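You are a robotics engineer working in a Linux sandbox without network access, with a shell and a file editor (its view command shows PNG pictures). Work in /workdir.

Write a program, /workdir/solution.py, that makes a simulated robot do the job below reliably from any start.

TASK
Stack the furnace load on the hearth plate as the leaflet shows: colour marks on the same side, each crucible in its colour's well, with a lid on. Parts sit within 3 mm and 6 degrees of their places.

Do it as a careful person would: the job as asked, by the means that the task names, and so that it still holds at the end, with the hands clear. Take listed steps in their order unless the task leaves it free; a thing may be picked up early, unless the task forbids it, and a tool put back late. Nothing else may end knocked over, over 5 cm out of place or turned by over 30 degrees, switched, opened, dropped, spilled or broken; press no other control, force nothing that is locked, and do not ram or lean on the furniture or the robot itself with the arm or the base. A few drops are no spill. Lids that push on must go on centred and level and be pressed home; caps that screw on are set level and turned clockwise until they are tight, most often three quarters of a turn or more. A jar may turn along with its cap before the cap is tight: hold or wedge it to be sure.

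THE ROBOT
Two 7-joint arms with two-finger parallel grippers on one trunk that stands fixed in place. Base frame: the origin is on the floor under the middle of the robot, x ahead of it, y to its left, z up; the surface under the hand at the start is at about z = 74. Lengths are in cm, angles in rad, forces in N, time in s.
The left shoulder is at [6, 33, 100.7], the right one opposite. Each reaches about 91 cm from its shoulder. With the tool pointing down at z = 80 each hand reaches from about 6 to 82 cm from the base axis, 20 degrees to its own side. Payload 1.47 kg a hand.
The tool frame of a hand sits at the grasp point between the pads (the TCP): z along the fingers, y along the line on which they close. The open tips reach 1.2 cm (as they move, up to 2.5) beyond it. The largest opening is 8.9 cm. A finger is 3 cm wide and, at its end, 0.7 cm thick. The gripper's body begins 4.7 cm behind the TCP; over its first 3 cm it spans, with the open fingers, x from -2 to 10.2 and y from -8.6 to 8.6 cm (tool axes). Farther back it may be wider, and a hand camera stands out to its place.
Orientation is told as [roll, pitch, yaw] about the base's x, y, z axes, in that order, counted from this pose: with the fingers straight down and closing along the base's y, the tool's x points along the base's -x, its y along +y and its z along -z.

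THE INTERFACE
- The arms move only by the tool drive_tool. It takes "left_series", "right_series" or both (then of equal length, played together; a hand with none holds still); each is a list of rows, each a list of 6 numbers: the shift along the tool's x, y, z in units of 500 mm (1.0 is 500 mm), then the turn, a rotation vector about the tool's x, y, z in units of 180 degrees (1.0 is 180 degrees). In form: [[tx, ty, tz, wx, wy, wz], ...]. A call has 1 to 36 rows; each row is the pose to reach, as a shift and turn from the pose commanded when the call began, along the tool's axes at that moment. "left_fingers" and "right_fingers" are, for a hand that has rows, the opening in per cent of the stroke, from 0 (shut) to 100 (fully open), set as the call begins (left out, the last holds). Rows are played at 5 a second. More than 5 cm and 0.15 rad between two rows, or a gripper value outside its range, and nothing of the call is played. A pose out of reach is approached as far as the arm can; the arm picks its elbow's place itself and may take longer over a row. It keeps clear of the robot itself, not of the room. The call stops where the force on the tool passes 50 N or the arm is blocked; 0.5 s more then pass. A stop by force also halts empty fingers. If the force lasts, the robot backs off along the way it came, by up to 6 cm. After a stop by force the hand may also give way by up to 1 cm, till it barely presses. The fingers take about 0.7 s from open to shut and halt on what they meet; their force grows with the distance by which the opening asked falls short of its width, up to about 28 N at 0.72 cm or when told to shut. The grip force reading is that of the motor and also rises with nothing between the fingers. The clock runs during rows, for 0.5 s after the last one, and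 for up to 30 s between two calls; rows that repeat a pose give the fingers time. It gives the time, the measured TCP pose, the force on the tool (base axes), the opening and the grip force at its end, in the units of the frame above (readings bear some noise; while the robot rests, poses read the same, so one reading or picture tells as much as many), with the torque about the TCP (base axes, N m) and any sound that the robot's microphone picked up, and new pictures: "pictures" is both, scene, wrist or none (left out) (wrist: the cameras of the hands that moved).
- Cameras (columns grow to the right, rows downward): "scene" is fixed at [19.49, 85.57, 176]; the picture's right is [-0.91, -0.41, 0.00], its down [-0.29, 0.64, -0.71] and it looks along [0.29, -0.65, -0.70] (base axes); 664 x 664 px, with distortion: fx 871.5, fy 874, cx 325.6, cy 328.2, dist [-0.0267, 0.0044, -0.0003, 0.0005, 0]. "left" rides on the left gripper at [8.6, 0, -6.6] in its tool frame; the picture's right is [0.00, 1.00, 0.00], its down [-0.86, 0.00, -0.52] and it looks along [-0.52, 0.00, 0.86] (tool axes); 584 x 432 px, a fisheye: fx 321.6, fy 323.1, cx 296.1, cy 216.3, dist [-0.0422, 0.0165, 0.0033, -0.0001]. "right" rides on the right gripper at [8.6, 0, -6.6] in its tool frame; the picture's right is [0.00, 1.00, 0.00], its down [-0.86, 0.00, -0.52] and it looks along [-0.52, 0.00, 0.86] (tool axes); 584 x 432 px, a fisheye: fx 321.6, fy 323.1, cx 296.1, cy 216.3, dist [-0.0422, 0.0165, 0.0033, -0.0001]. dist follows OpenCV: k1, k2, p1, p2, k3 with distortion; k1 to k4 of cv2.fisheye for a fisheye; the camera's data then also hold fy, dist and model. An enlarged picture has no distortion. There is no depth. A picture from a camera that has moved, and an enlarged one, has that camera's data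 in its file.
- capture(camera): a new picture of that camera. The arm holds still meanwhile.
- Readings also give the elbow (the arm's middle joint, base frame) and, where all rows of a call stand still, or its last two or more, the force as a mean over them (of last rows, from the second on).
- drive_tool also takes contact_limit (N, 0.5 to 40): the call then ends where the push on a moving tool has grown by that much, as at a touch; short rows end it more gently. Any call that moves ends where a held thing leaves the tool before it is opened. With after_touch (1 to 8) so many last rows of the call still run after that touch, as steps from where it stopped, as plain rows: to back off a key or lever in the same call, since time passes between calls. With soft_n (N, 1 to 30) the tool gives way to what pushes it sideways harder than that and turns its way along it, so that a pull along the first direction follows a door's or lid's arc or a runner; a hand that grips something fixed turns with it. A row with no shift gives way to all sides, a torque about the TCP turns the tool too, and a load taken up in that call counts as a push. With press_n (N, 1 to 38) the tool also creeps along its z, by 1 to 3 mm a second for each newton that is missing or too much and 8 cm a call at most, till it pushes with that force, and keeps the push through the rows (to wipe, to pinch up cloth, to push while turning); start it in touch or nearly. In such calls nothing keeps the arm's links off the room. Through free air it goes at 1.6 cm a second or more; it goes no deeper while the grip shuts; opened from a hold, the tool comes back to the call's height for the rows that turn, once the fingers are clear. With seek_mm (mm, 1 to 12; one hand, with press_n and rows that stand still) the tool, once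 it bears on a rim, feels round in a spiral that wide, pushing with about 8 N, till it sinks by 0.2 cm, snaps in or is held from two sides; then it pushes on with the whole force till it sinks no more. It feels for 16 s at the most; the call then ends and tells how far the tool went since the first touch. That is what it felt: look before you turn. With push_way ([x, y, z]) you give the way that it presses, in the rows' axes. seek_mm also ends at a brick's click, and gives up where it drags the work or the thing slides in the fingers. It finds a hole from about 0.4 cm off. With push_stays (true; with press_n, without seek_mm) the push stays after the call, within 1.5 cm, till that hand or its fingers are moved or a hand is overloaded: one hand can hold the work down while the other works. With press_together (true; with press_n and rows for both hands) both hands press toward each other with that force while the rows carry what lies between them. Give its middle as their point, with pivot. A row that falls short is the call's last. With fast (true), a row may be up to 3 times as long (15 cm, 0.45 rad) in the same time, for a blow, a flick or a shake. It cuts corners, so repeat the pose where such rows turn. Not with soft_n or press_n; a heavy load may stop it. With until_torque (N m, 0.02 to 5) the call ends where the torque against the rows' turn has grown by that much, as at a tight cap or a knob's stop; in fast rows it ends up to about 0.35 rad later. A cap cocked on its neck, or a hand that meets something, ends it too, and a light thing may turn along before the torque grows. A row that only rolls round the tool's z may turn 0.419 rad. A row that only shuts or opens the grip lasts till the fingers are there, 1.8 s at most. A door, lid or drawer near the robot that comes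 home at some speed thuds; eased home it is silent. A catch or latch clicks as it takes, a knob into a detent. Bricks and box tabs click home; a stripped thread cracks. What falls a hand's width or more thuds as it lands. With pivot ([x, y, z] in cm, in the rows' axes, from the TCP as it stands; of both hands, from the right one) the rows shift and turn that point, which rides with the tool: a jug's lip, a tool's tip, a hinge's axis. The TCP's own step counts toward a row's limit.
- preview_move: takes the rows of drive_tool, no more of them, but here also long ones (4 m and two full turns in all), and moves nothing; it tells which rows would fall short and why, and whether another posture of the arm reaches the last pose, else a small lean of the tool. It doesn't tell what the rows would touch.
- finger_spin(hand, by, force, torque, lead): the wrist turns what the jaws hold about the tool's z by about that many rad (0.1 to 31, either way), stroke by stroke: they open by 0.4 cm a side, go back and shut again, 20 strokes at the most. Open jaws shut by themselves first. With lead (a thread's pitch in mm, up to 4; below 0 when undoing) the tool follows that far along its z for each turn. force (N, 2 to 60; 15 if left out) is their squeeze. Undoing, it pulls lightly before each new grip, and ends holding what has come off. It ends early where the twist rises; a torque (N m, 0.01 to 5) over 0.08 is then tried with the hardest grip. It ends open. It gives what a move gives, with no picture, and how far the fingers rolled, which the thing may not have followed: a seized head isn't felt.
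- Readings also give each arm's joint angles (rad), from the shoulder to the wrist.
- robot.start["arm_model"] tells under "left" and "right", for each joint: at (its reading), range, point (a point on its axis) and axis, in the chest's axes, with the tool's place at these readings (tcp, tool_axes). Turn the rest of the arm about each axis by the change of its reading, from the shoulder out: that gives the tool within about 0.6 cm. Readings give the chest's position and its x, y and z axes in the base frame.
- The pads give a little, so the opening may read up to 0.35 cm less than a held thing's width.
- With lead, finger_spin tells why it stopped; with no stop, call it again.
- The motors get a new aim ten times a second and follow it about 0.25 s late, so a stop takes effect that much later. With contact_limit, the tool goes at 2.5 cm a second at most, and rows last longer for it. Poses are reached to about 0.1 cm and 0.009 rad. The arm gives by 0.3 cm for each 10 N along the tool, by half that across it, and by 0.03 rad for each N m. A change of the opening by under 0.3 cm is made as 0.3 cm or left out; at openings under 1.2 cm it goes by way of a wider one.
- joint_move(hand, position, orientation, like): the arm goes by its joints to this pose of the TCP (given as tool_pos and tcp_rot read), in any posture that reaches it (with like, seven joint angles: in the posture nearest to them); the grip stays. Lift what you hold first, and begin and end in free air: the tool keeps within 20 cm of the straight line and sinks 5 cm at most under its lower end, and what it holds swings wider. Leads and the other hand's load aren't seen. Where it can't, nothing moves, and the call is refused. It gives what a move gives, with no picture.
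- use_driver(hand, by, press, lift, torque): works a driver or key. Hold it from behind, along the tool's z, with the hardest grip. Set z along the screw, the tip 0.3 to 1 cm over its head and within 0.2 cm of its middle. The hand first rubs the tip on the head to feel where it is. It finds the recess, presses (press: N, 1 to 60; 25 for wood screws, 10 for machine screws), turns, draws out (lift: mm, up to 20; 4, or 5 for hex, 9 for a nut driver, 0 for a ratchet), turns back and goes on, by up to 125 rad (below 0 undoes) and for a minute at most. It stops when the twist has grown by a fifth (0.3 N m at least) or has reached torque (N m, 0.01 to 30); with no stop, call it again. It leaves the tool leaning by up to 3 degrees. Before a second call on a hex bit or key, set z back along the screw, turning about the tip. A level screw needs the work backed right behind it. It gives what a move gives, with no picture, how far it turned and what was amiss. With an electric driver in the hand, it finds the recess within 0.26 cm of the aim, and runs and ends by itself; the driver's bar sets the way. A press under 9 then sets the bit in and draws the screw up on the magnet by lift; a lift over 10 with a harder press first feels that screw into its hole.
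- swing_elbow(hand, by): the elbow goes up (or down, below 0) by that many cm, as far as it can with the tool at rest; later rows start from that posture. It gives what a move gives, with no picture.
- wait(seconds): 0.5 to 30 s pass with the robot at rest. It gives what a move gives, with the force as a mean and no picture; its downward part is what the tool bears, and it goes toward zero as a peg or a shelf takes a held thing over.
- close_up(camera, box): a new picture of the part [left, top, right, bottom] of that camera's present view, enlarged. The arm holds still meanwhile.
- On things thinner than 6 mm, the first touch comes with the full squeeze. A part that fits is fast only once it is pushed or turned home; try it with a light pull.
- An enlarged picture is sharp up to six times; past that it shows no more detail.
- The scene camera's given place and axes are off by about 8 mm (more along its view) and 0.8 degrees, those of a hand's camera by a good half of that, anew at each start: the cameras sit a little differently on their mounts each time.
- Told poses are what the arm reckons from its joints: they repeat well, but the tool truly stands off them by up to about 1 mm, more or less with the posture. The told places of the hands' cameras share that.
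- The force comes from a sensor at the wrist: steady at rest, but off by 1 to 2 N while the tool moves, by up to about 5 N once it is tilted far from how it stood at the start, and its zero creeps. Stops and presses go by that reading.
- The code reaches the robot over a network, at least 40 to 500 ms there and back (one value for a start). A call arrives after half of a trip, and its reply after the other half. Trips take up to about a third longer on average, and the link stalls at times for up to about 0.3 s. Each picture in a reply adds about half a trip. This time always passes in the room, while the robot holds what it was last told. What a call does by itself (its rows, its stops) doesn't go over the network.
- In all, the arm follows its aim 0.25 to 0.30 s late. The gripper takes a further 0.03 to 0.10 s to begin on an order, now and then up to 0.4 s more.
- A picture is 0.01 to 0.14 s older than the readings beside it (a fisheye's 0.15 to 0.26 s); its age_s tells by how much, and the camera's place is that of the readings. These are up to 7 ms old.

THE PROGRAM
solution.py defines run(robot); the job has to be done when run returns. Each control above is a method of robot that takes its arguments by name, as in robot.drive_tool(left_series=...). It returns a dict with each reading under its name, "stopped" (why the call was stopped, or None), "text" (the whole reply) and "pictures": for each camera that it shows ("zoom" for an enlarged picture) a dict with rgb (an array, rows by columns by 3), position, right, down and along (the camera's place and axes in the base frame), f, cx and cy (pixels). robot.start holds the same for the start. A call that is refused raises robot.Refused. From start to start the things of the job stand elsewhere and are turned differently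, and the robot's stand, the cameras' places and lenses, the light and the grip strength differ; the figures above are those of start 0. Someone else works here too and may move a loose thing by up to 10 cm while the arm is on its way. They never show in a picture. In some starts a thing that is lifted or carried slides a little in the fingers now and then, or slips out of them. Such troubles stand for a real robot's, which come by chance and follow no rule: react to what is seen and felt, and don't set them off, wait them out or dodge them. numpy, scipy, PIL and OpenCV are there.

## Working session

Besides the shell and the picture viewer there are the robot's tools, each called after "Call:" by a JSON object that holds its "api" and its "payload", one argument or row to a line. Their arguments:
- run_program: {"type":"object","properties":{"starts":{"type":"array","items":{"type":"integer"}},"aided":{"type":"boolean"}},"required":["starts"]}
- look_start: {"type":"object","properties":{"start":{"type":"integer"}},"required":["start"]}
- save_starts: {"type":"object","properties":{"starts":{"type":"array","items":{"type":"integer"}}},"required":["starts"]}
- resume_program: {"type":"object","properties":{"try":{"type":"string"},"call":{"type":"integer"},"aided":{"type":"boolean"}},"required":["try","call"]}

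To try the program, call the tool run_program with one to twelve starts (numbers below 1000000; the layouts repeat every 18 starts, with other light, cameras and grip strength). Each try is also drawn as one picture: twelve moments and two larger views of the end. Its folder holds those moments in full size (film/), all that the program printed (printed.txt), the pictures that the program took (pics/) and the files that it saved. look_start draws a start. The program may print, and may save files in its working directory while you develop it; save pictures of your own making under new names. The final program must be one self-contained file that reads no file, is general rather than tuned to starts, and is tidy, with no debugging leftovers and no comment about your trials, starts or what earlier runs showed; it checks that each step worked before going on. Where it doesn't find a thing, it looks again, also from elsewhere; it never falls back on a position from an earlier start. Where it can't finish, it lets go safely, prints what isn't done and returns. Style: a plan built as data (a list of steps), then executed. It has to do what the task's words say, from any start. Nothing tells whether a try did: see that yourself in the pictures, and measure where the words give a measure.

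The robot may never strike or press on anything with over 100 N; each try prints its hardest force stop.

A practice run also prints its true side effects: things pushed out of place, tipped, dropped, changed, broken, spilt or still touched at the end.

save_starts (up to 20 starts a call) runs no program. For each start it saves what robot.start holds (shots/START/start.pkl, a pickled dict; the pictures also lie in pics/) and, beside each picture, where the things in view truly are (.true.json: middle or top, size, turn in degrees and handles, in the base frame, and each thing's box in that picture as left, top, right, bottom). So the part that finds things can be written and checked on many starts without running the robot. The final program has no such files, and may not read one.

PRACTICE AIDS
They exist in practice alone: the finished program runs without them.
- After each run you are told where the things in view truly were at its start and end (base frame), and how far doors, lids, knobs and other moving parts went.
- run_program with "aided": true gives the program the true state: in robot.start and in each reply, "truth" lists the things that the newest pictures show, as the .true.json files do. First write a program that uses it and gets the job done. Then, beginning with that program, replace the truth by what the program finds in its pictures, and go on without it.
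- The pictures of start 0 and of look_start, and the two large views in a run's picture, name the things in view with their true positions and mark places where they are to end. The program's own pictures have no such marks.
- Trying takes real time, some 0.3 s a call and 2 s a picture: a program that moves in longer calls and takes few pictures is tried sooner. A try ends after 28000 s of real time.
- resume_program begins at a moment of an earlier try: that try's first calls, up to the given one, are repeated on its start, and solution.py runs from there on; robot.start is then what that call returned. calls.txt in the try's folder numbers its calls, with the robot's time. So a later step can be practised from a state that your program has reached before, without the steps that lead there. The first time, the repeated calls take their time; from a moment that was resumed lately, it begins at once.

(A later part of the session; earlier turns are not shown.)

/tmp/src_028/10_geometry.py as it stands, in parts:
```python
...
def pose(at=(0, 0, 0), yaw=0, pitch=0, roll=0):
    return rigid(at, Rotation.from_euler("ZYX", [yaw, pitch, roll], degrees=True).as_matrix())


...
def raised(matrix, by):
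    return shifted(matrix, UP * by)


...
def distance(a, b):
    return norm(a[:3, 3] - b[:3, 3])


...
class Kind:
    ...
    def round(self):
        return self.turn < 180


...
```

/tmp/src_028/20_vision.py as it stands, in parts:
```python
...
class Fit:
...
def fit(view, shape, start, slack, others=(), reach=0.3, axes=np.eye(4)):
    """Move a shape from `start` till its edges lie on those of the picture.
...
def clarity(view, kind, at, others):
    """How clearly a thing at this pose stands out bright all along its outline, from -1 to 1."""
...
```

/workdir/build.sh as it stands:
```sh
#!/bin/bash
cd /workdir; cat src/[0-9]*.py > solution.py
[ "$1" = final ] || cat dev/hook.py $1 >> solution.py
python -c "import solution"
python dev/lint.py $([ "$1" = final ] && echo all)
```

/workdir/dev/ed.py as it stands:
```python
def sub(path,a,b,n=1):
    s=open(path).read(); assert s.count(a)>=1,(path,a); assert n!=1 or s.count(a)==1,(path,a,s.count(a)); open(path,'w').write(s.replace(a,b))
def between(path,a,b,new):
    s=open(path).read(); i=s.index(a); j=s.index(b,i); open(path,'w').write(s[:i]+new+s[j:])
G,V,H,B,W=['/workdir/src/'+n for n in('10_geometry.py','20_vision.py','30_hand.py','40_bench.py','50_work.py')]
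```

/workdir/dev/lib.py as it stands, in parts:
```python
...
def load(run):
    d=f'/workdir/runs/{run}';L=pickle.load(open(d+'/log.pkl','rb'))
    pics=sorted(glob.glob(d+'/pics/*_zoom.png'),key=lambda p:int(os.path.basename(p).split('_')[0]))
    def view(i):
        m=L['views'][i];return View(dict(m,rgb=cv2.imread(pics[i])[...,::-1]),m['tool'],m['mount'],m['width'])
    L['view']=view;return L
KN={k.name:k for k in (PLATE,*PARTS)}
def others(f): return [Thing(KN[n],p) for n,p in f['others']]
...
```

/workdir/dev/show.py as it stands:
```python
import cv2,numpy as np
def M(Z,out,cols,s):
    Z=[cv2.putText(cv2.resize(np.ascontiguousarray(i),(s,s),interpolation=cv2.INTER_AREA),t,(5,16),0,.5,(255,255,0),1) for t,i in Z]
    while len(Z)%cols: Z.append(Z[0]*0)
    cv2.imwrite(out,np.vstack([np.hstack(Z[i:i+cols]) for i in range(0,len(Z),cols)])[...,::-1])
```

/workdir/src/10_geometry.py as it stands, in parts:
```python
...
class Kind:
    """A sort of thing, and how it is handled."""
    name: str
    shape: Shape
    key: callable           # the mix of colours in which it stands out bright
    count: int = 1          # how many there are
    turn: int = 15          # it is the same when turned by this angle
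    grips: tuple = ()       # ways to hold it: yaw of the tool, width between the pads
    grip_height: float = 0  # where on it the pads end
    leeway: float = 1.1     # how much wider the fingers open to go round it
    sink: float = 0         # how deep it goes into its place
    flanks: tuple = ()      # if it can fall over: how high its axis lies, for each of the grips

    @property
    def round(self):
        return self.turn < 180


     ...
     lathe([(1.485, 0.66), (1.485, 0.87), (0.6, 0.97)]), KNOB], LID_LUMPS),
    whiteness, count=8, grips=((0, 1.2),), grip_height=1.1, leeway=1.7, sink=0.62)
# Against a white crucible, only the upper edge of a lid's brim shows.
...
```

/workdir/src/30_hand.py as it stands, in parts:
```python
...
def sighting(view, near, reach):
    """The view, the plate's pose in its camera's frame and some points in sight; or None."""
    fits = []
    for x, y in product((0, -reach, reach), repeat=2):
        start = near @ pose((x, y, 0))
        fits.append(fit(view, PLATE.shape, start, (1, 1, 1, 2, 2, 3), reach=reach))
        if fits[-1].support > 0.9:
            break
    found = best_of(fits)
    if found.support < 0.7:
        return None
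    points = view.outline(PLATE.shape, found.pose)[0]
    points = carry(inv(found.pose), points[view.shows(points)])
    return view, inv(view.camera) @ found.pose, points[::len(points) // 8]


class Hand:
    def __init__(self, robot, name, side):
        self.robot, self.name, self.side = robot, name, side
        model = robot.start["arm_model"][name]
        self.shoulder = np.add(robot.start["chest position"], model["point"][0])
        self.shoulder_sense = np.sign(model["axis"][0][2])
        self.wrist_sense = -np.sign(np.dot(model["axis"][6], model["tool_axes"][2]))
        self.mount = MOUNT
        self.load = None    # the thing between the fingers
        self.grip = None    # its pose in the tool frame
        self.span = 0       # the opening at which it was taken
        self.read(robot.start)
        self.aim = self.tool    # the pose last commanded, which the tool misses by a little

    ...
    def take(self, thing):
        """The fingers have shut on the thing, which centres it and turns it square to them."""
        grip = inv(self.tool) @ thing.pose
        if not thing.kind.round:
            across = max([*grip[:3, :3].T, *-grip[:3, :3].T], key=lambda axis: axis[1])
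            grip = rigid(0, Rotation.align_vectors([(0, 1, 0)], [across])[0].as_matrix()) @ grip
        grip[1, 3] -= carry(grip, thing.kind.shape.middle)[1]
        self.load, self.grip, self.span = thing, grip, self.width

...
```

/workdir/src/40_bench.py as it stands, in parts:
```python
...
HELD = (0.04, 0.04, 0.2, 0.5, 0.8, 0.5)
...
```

View /workdir/v/a.png

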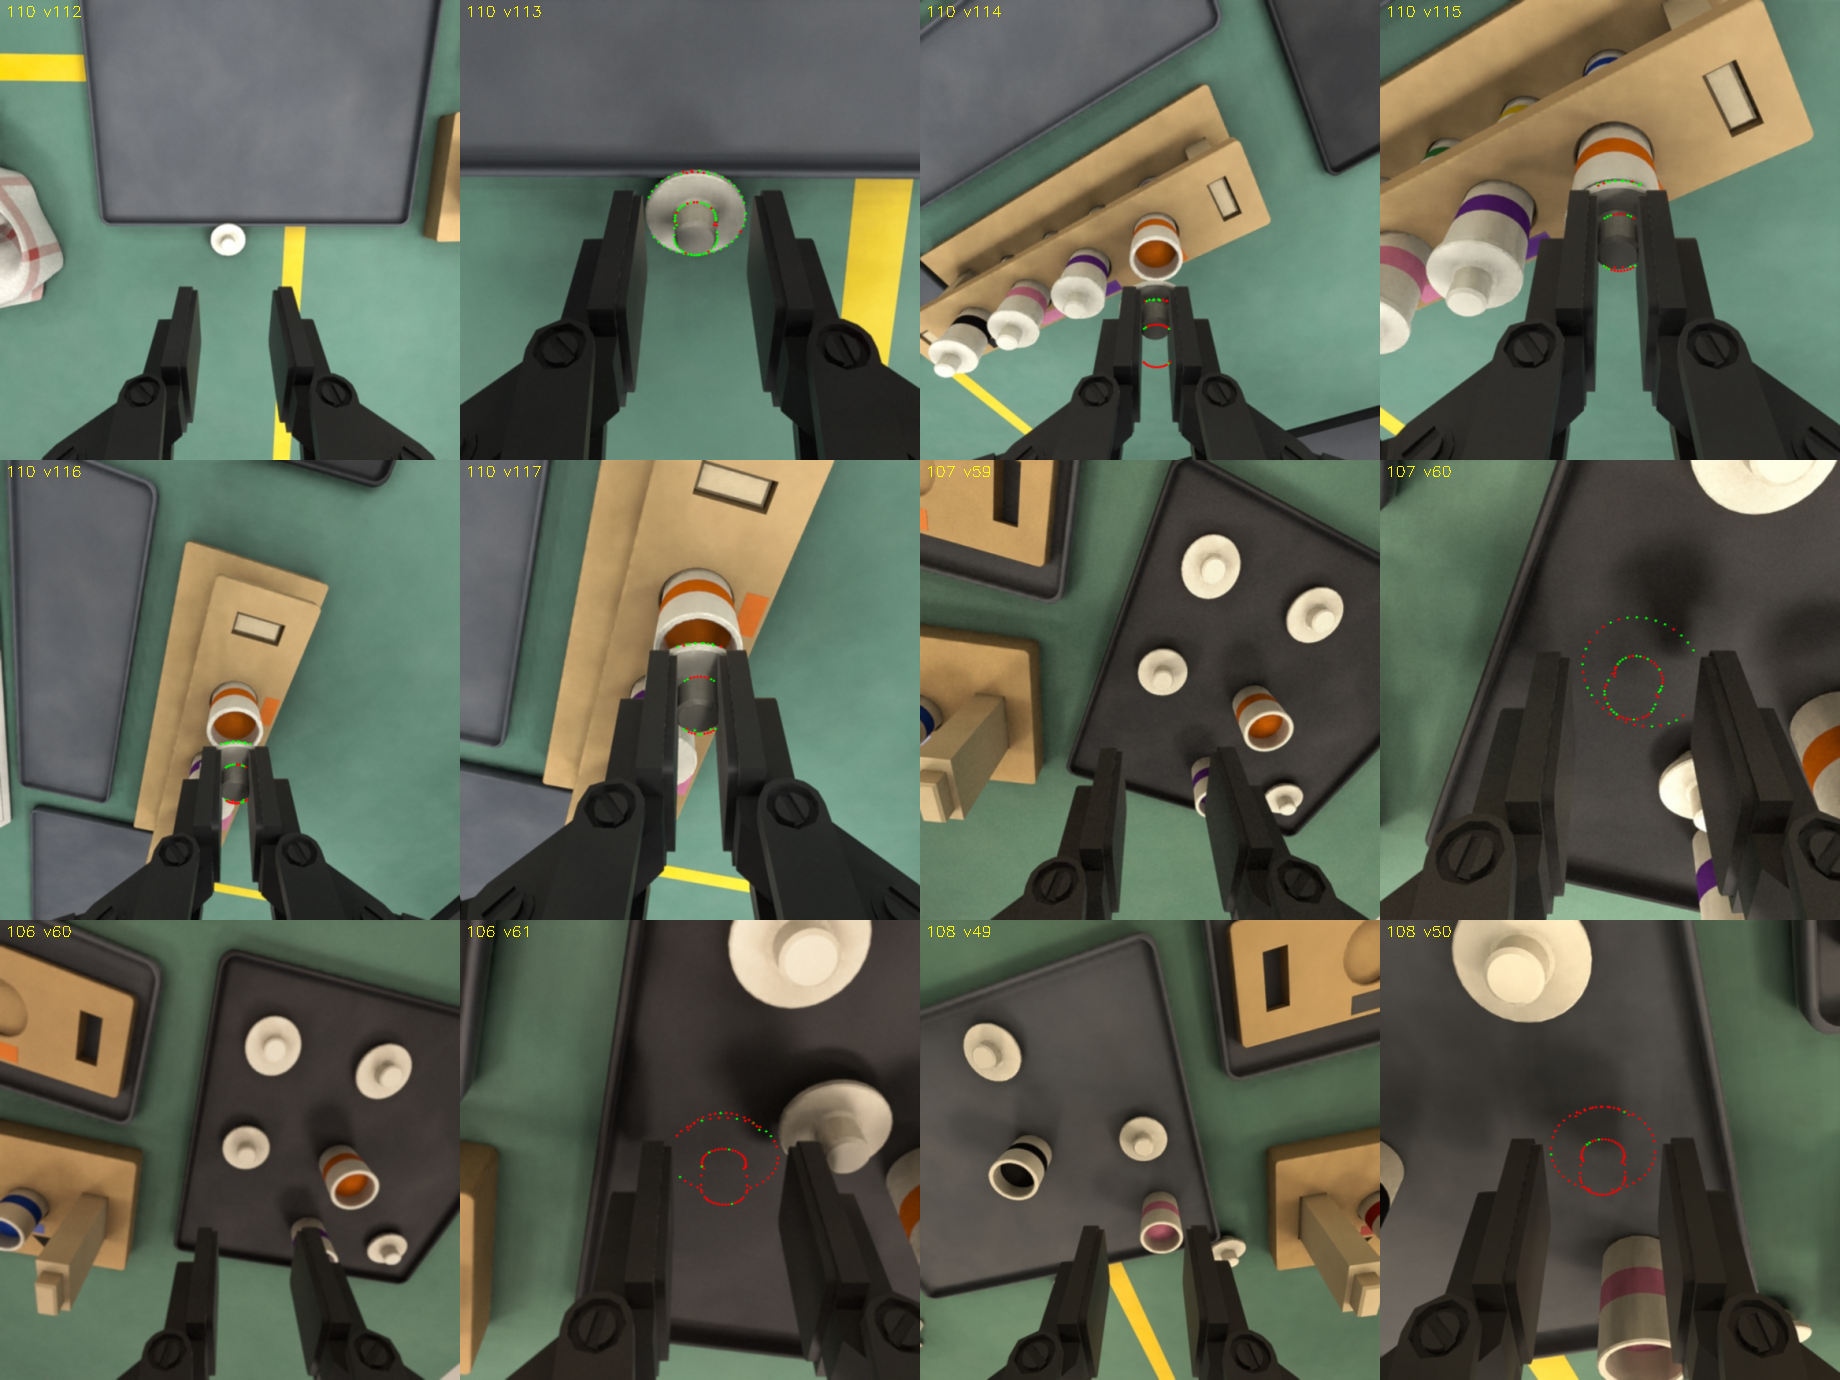

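```bash
cd /workdir && for d in runs/01[4-9]_* runs/02*; do [ -f $d/out.txt ] && awk -v d=${d#runs/} '/== STEP/{s=$4" "$5" "$6} /SLID/{print d, s, $0}' $d/out.txt; done | cut -c1-170 | sed 's/  */ /g' | head -70
cat > dev/t62.py <<'E'
import sys; sys.path.insert(0,'dev')
from lib import *
import collections
R=collections.defaultdict(list)
for d in sorted(glob.glob('runs/029_*')+glob.glob('runs/023_*')+glob.glob('runs/028_*')):
    L=load(d[5:]); by=collections.defaultdict(list)
    for f in L['fits']:
        if f['who'][:2]==['measure','pick']: by[f['view']].append(f)
    for i,F in by.items():
        f=max(F,key=lambda f:f['support']); k=KN[f['kind']]
        R[k.name].append((round(clarity(L['view'](i),k,f['pose'],others(f)),2),round(f['support'],2),d[5:],i))
for k,v in R.items():
    v.sort(); print(k,len(v),'median',v[len(v)//2][0]); print('  ',*[f'{a}/{b}/{c}:{i}' for a,b,c,i in v[:9]])
E
python dev/t62.py
```

```text
023_start39 blue crucible 439.3 v51 grip [-0.58 0.01 5.35|15.3 -11.0 -3.2] d [-0.04 -0.07 -0.98] s0.86 rival 0.47 SLID
023_start39 lid of the 581.5 v71 grip [-0.03 -0.01 4.00|-15.1 -0.0 0.2] d [ 0.01 0. -0.42] s0.97 rival 0.46 SLID
023_start39 lid of the 917.1 v118 grip [-0.02 0.01 3.80|-14.7 0.0 0.1] d [-0.01 0.01 -0.23] s0.90 rival 0.66 SLID
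023_start43 lid of the 1130.8 v125 grip [-0.93 -0.01 4.15|-15.4 -9.6 2.6] d [ 0.02 -0.01 -0.35] s1.00 rival 0.00 SLID
023_start46 lid of the 493.2 v57 grip [0.04 0.00 3.91|-15.0 0.1 -0.0] d [ 0.01 -0.02 -0.29] s0.94 rival 0.72 SLID
023_start46 lid of the 946.0 v113 grip [0.08 -0.00 3.16|0.1 -0.0 0.1] d [ 0. -0. 0.34] s0.94 rival 0.88 SLID
023_start46 lid of the 949.9 v114 grip [0.10 0.00 3.44|0.1 -0.2 0.1] d [ 0. -0.02 -0.28] s1.00 rival 0.76 SLID
023_start47 second prop 191.9 v21 grip [0.01 -0.02 7.21|-90.0 -0.0 0.3] d [-0.04 0.02 -0.27] s0.99 rival 0.81 SLID
023_start47 blue crucible 386.0 v46 grip [-0.01 -0.01 3.98|14.7 0.1 0.0] d [-0.01 0.01 0.2 ] s0.89 rival 0.44 SLID
023_start47 lid of the 833.2 v108 grip [-1.30 -0.00 4.04|-15.8 -19.6 5.4] d [-0. 0.01 -0.24] s0.84 rival 0.58 SLID
023_start53 green crucible 390.3 v43 grip [-0.03 -0.02 4.41|0.2 0.1 -0.1] d [ 0.01 -0.02 -0.23] s0.95 rival 0.35 SLID
023_start53 purple crucible 815.6 v95 grip [0.02 -0.01 4.75|15.2 0.4 0.1] d [-0. 0.02 -0.53] s0.98 rival 0.54 SLID
026_start12 second prop 390.3 v35 grip [0.12 -0.03 7.15|89.7 -0.0 0.2] d [ 0.03 0.03 -0.2 ] s0.98 rival 0.82 SLID
027_start5 first prop 191.6 v20 grip [-0.89 -0.04 7.49|-90.2 0.1 10.5] d [-0.07 0.04 -0.42] s0.98 rival 0.88 SLID
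028_start5 green crucible 567.6 v56 grip [-0.03 0.00 5.17|135.2 0.1 -0.1] d [-0.02 -0.05 -0.99] s0.90 rival 0.41 SLID
029_start101 lid of the 818.5 v115 grip [-1.31 0.02 4.21|-15.8 -19.3 5.3] d [-0.01 -0.02 -0.42] s0.83 rival 0.75 SLID
029_start107 lid of the 765.1 v105 grip [-0.91 -0.03 3.89|15.4 -9.5 -2.6] d [-0.01 0.03 -0.21] s1.00 rival 0.90 SLID
029_start109 purple crucible 669.4 v88 grip [-0.07 -0.07 4.47|-0.0 -0.3 0.7] d [-0.07 0.02 -0.25] s0.99 rival 0.37 SLID
029_start109 orange crucible 704.9 v93 grip [-0.03 -0.03 3.84|0.1 0.6 0.1] d [-0.04 -0.01 0.32] s0.99 rival 0.44 SLID
029_start110 lid of the 760.8 v114 grip [0.04 -0.00 2.22|-0.1 -0.0 -0.0] d [-0.01 0.01 1.39] s0.91 rival 0.75 SLID
029_start110 lid of the 764.2 v115 grip [0.04 -0.01 2.62|-0.1 -0.1 -0.0] d [ 0.01 0.01 -0.4 ] s0.88 rival 0.93 SLID
029_start110 lid of the 789.9 v116 grip [0.05 -0.00 3.35|-0.1 0.1 -0.0] d [-0.01 -0.01 -0.73] s0.95 rival 0.89 SLID
029_start111 shelf 515.9 v75 grip [0.07 -0.03 2.26|-0.1 -21.4 -0.0] d [ 0.01 0.09 -0.43] s0.90 rival 0.00 SLID
029_start111 orange crucible 647.1 v95 grip [-0.09 -0.04 4.67|-0.0 -1.1 0.6] d [-0.06 -0.02 -0.47] s0.81 rival 0.34 SLID
prop 64 median 0.38
   -0.2/0.71/028_start17:25 -0.04/1.0/029_start106:15 0.22/0.95/029_start111:20 0.23/0.96/029_start109:15 0.24/0.98/028_start17:34 0.24/1.0/028_start5:31 0.25/0.96/028_start5:15 0.26/0.95/023_start41:15 0.26/0.98/028_start9:15
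ring 24 median 0.68
   -0.02/0.3/029_start104:25 -0.01/0.4/023_start39:25 0.59/1.0/023_start48:25 0.61/0.99/023_start51:25 0.62/0.96/023_start41:25 0.62/0.96/023_start46:25 0.63/0.94/023_start53:31 0.64/0.99/029_start108:25 0.65/0.98/029_start104:28
crucible 230 median 0.67
   0.37/0.96/023_start40:83 0.4/0.95/023_start42:77 0.42/0.92/023_start53:37 0.43/0.97/029_start106:81 0.44/0.92/029_start107:30 0.44/0.97/028_start14:43 0.45/0.94/028_start5:48 0.45/0.97/023_start48:30 0.46/0.92/023_start43:84
lid 181 median 0.95
   -0.08/0.1/029_start108:50 -0.01/0.77/029_start107:60 0.03/0.51/029_start106:61 0.62/0.95/023_start37:51 0.71/0.99/029_start109:50 0.72/0.88/029_start109:102 0.75/0.99/029_start108:52 0.8/0.95/029_start108:104 0.84/0.94/029_start111:109
shelf 22 median 0.7
   0.67/0.89/023_start39:77 0.68/0.9/029_start110:72 0.68/0.93/023_start53:79 0.68/0.94/023_start43:74 0.69/0.84/029_start106:76 0.69/0.86/023_start42:72 0.69/0.96/029_start107:74 0.7/0.83/029_start105:72 0.7/0.87/023_start37:73
```

```bash
cd /workdir && cat > /tmp/e.py <<'E'
import sys; sys.path.insert(0,'dev')
from ed import *
sub(G,'''    sink: float = 0         # how deep it goes into its place
''','''    rise: float = 1.5       # how far it can slide up between the fingers
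    sink: float = 0         # how deep it goes into its place
''')
sub(G,'grip_height=1.1, leeway=1.7, sink=0.62)','grip_height=1.1, leeway=1.7, rise=0.3, sink=0.62)')
sub(H,'''        self.span = 0       # the opening at which it was taken
''','''        self.taken = None   # that pose as it was taken
        self.span = 0       # the opening at which it was taken
''')
sub(H,'self.load, self.grip, self.span = thing, grip, self.width','self.load, self.grip, self.taken, self.span = thing, grip, grip, self.width')
sub(W,'''        fits = []
        for slides in ((0, -0.35, -0.7, -1.05), (0.4, 0.8, 1.2, -1.4)):
            fits += [fit(view, load.kind.shape, raised(load.pose, slide), HELD, axes=axes)
                     for slide in slides]
            found = max(fits, key=lambda new: new.support - 0.1 * distance(new.pose, load.pose))
''','''        highest = (hand.tool @ hand.taken)[2, 3] + load.kind.rise
        fits = [Fit(load.pose)]
        for slides in ((0, -0.35, -0.7, -1.05), (0.25, 0.5, 0.8, 1.2, -1.4)):
            fits += [fit(view, load.kind.shape, raised(load.pose, slide), HELD, axes=axes)
                     for slide in slides]
            found = max((new for new in fits if new is fits[0] or new.pose[2, 3] < highest),
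                        key=lambda new: new.support - 0.1 * distance(new.pose, load.pose))
''')
E
python /tmp/e.py; cat > dev/t63.py <<'E'
import sys; sys.path.insert(0,'dev')
from lib import *
import collections,re
rows=[]
for d in sorted(glob.glob('runs/029_*')+glob.glob('runs/023_*')):
    L=load(d[5:]); by=collections.defaultdict(list)
    for f in L['fits']:
        if f['who'][0]=='sight_load' and f['kind']=='lid': by[f['view']].append(f)
    ids=sorted(by)
    for i in ids:
        if i-1 in by or i+1 not in by: continue
        T=lambda i:L['views'][i]['tool']
        z=lambda i,p:(p[2,3]-T(i)[2,3])
        taken=z(i,by[i][0]['start']); far=z(i,by[i+1][0]['start'])
        f=max(by[i+1],key=lambda f:f['support']-.1*distance(f['pose'],by[i+1][0]['start']))
        rows.append((far-taken,z(i+1,f['pose'])-taken,max(g['support'] for g in by[i][:4]),f['support']))
R=np.array(rows); print(len(R))
for c in range(4): print(np.percentile(R[:,c],[0,1,5,25,50,75,95,99,100]))
print(R[np.argsort(-R[:,1])[:8]]); print(R[np.argsort(R[:,2])[:8]])
E
python dev/t63.py
```

```text
176
[-4.525 -4.516 -4.456 -4.374 -3.179 -1.908 -0.6   -0.543 -0.515]
[-0.486 -0.371 -0.147 -0.033 -0.012  0.003  0.027  0.09   0.983]
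[0.742 0.778 0.852 0.903 0.941 0.98  1.    1.    1.   ]
[0.828 0.857 0.899 0.938 0.969 1.    1.    1.    1.   ]
[[-1.922  0.983  0.75   0.882]
 [-4.316  0.145  0.857  1.   ]
 [-4.366  0.072  0.906  0.935]
 [-1.901  0.061  0.9    1.   ]
 [-1.975  0.061  0.742  1.   ]
 [-0.806  0.046  0.867  0.912]
 [-4.419  0.032  0.969  0.964]
 [-1.926  0.03   1.     1.   ]]
[[-1.975  0.061  0.742  1.   ]
 [-1.922  0.983  0.75   0.882]
 [-4.466 -0.021  0.788  0.968]
 [-1.941 -0.009  0.812  1.   ]
 [-4.398 -0.018  0.824  0.909]
 [-1.963 -0.486  0.833  0.9  ]
 [-2.096 -0.208  0.84   0.958]
 [-1.907 -0.021  0.848  0.971]]
```

```bash
cd /workdir && cat > /tmp/e.py <<'E'
import sys; sys.path.insert(0,'dev')
from ed import *
sub(W,'fits = [Fit(load.pose)]','fits = []')
sub(W,'found = max((new for new in fits if new is fits[0] or new.pose[2, 3] < highest),','found = max((new for new in fits if new.pose[2, 3] < highest), default=Fit(None),')
E
python /tmp/e.py; ./build.sh && rm -rf /tmp/src_030 && cp -r src /tmp/src_030
```

```text
(no output)
```

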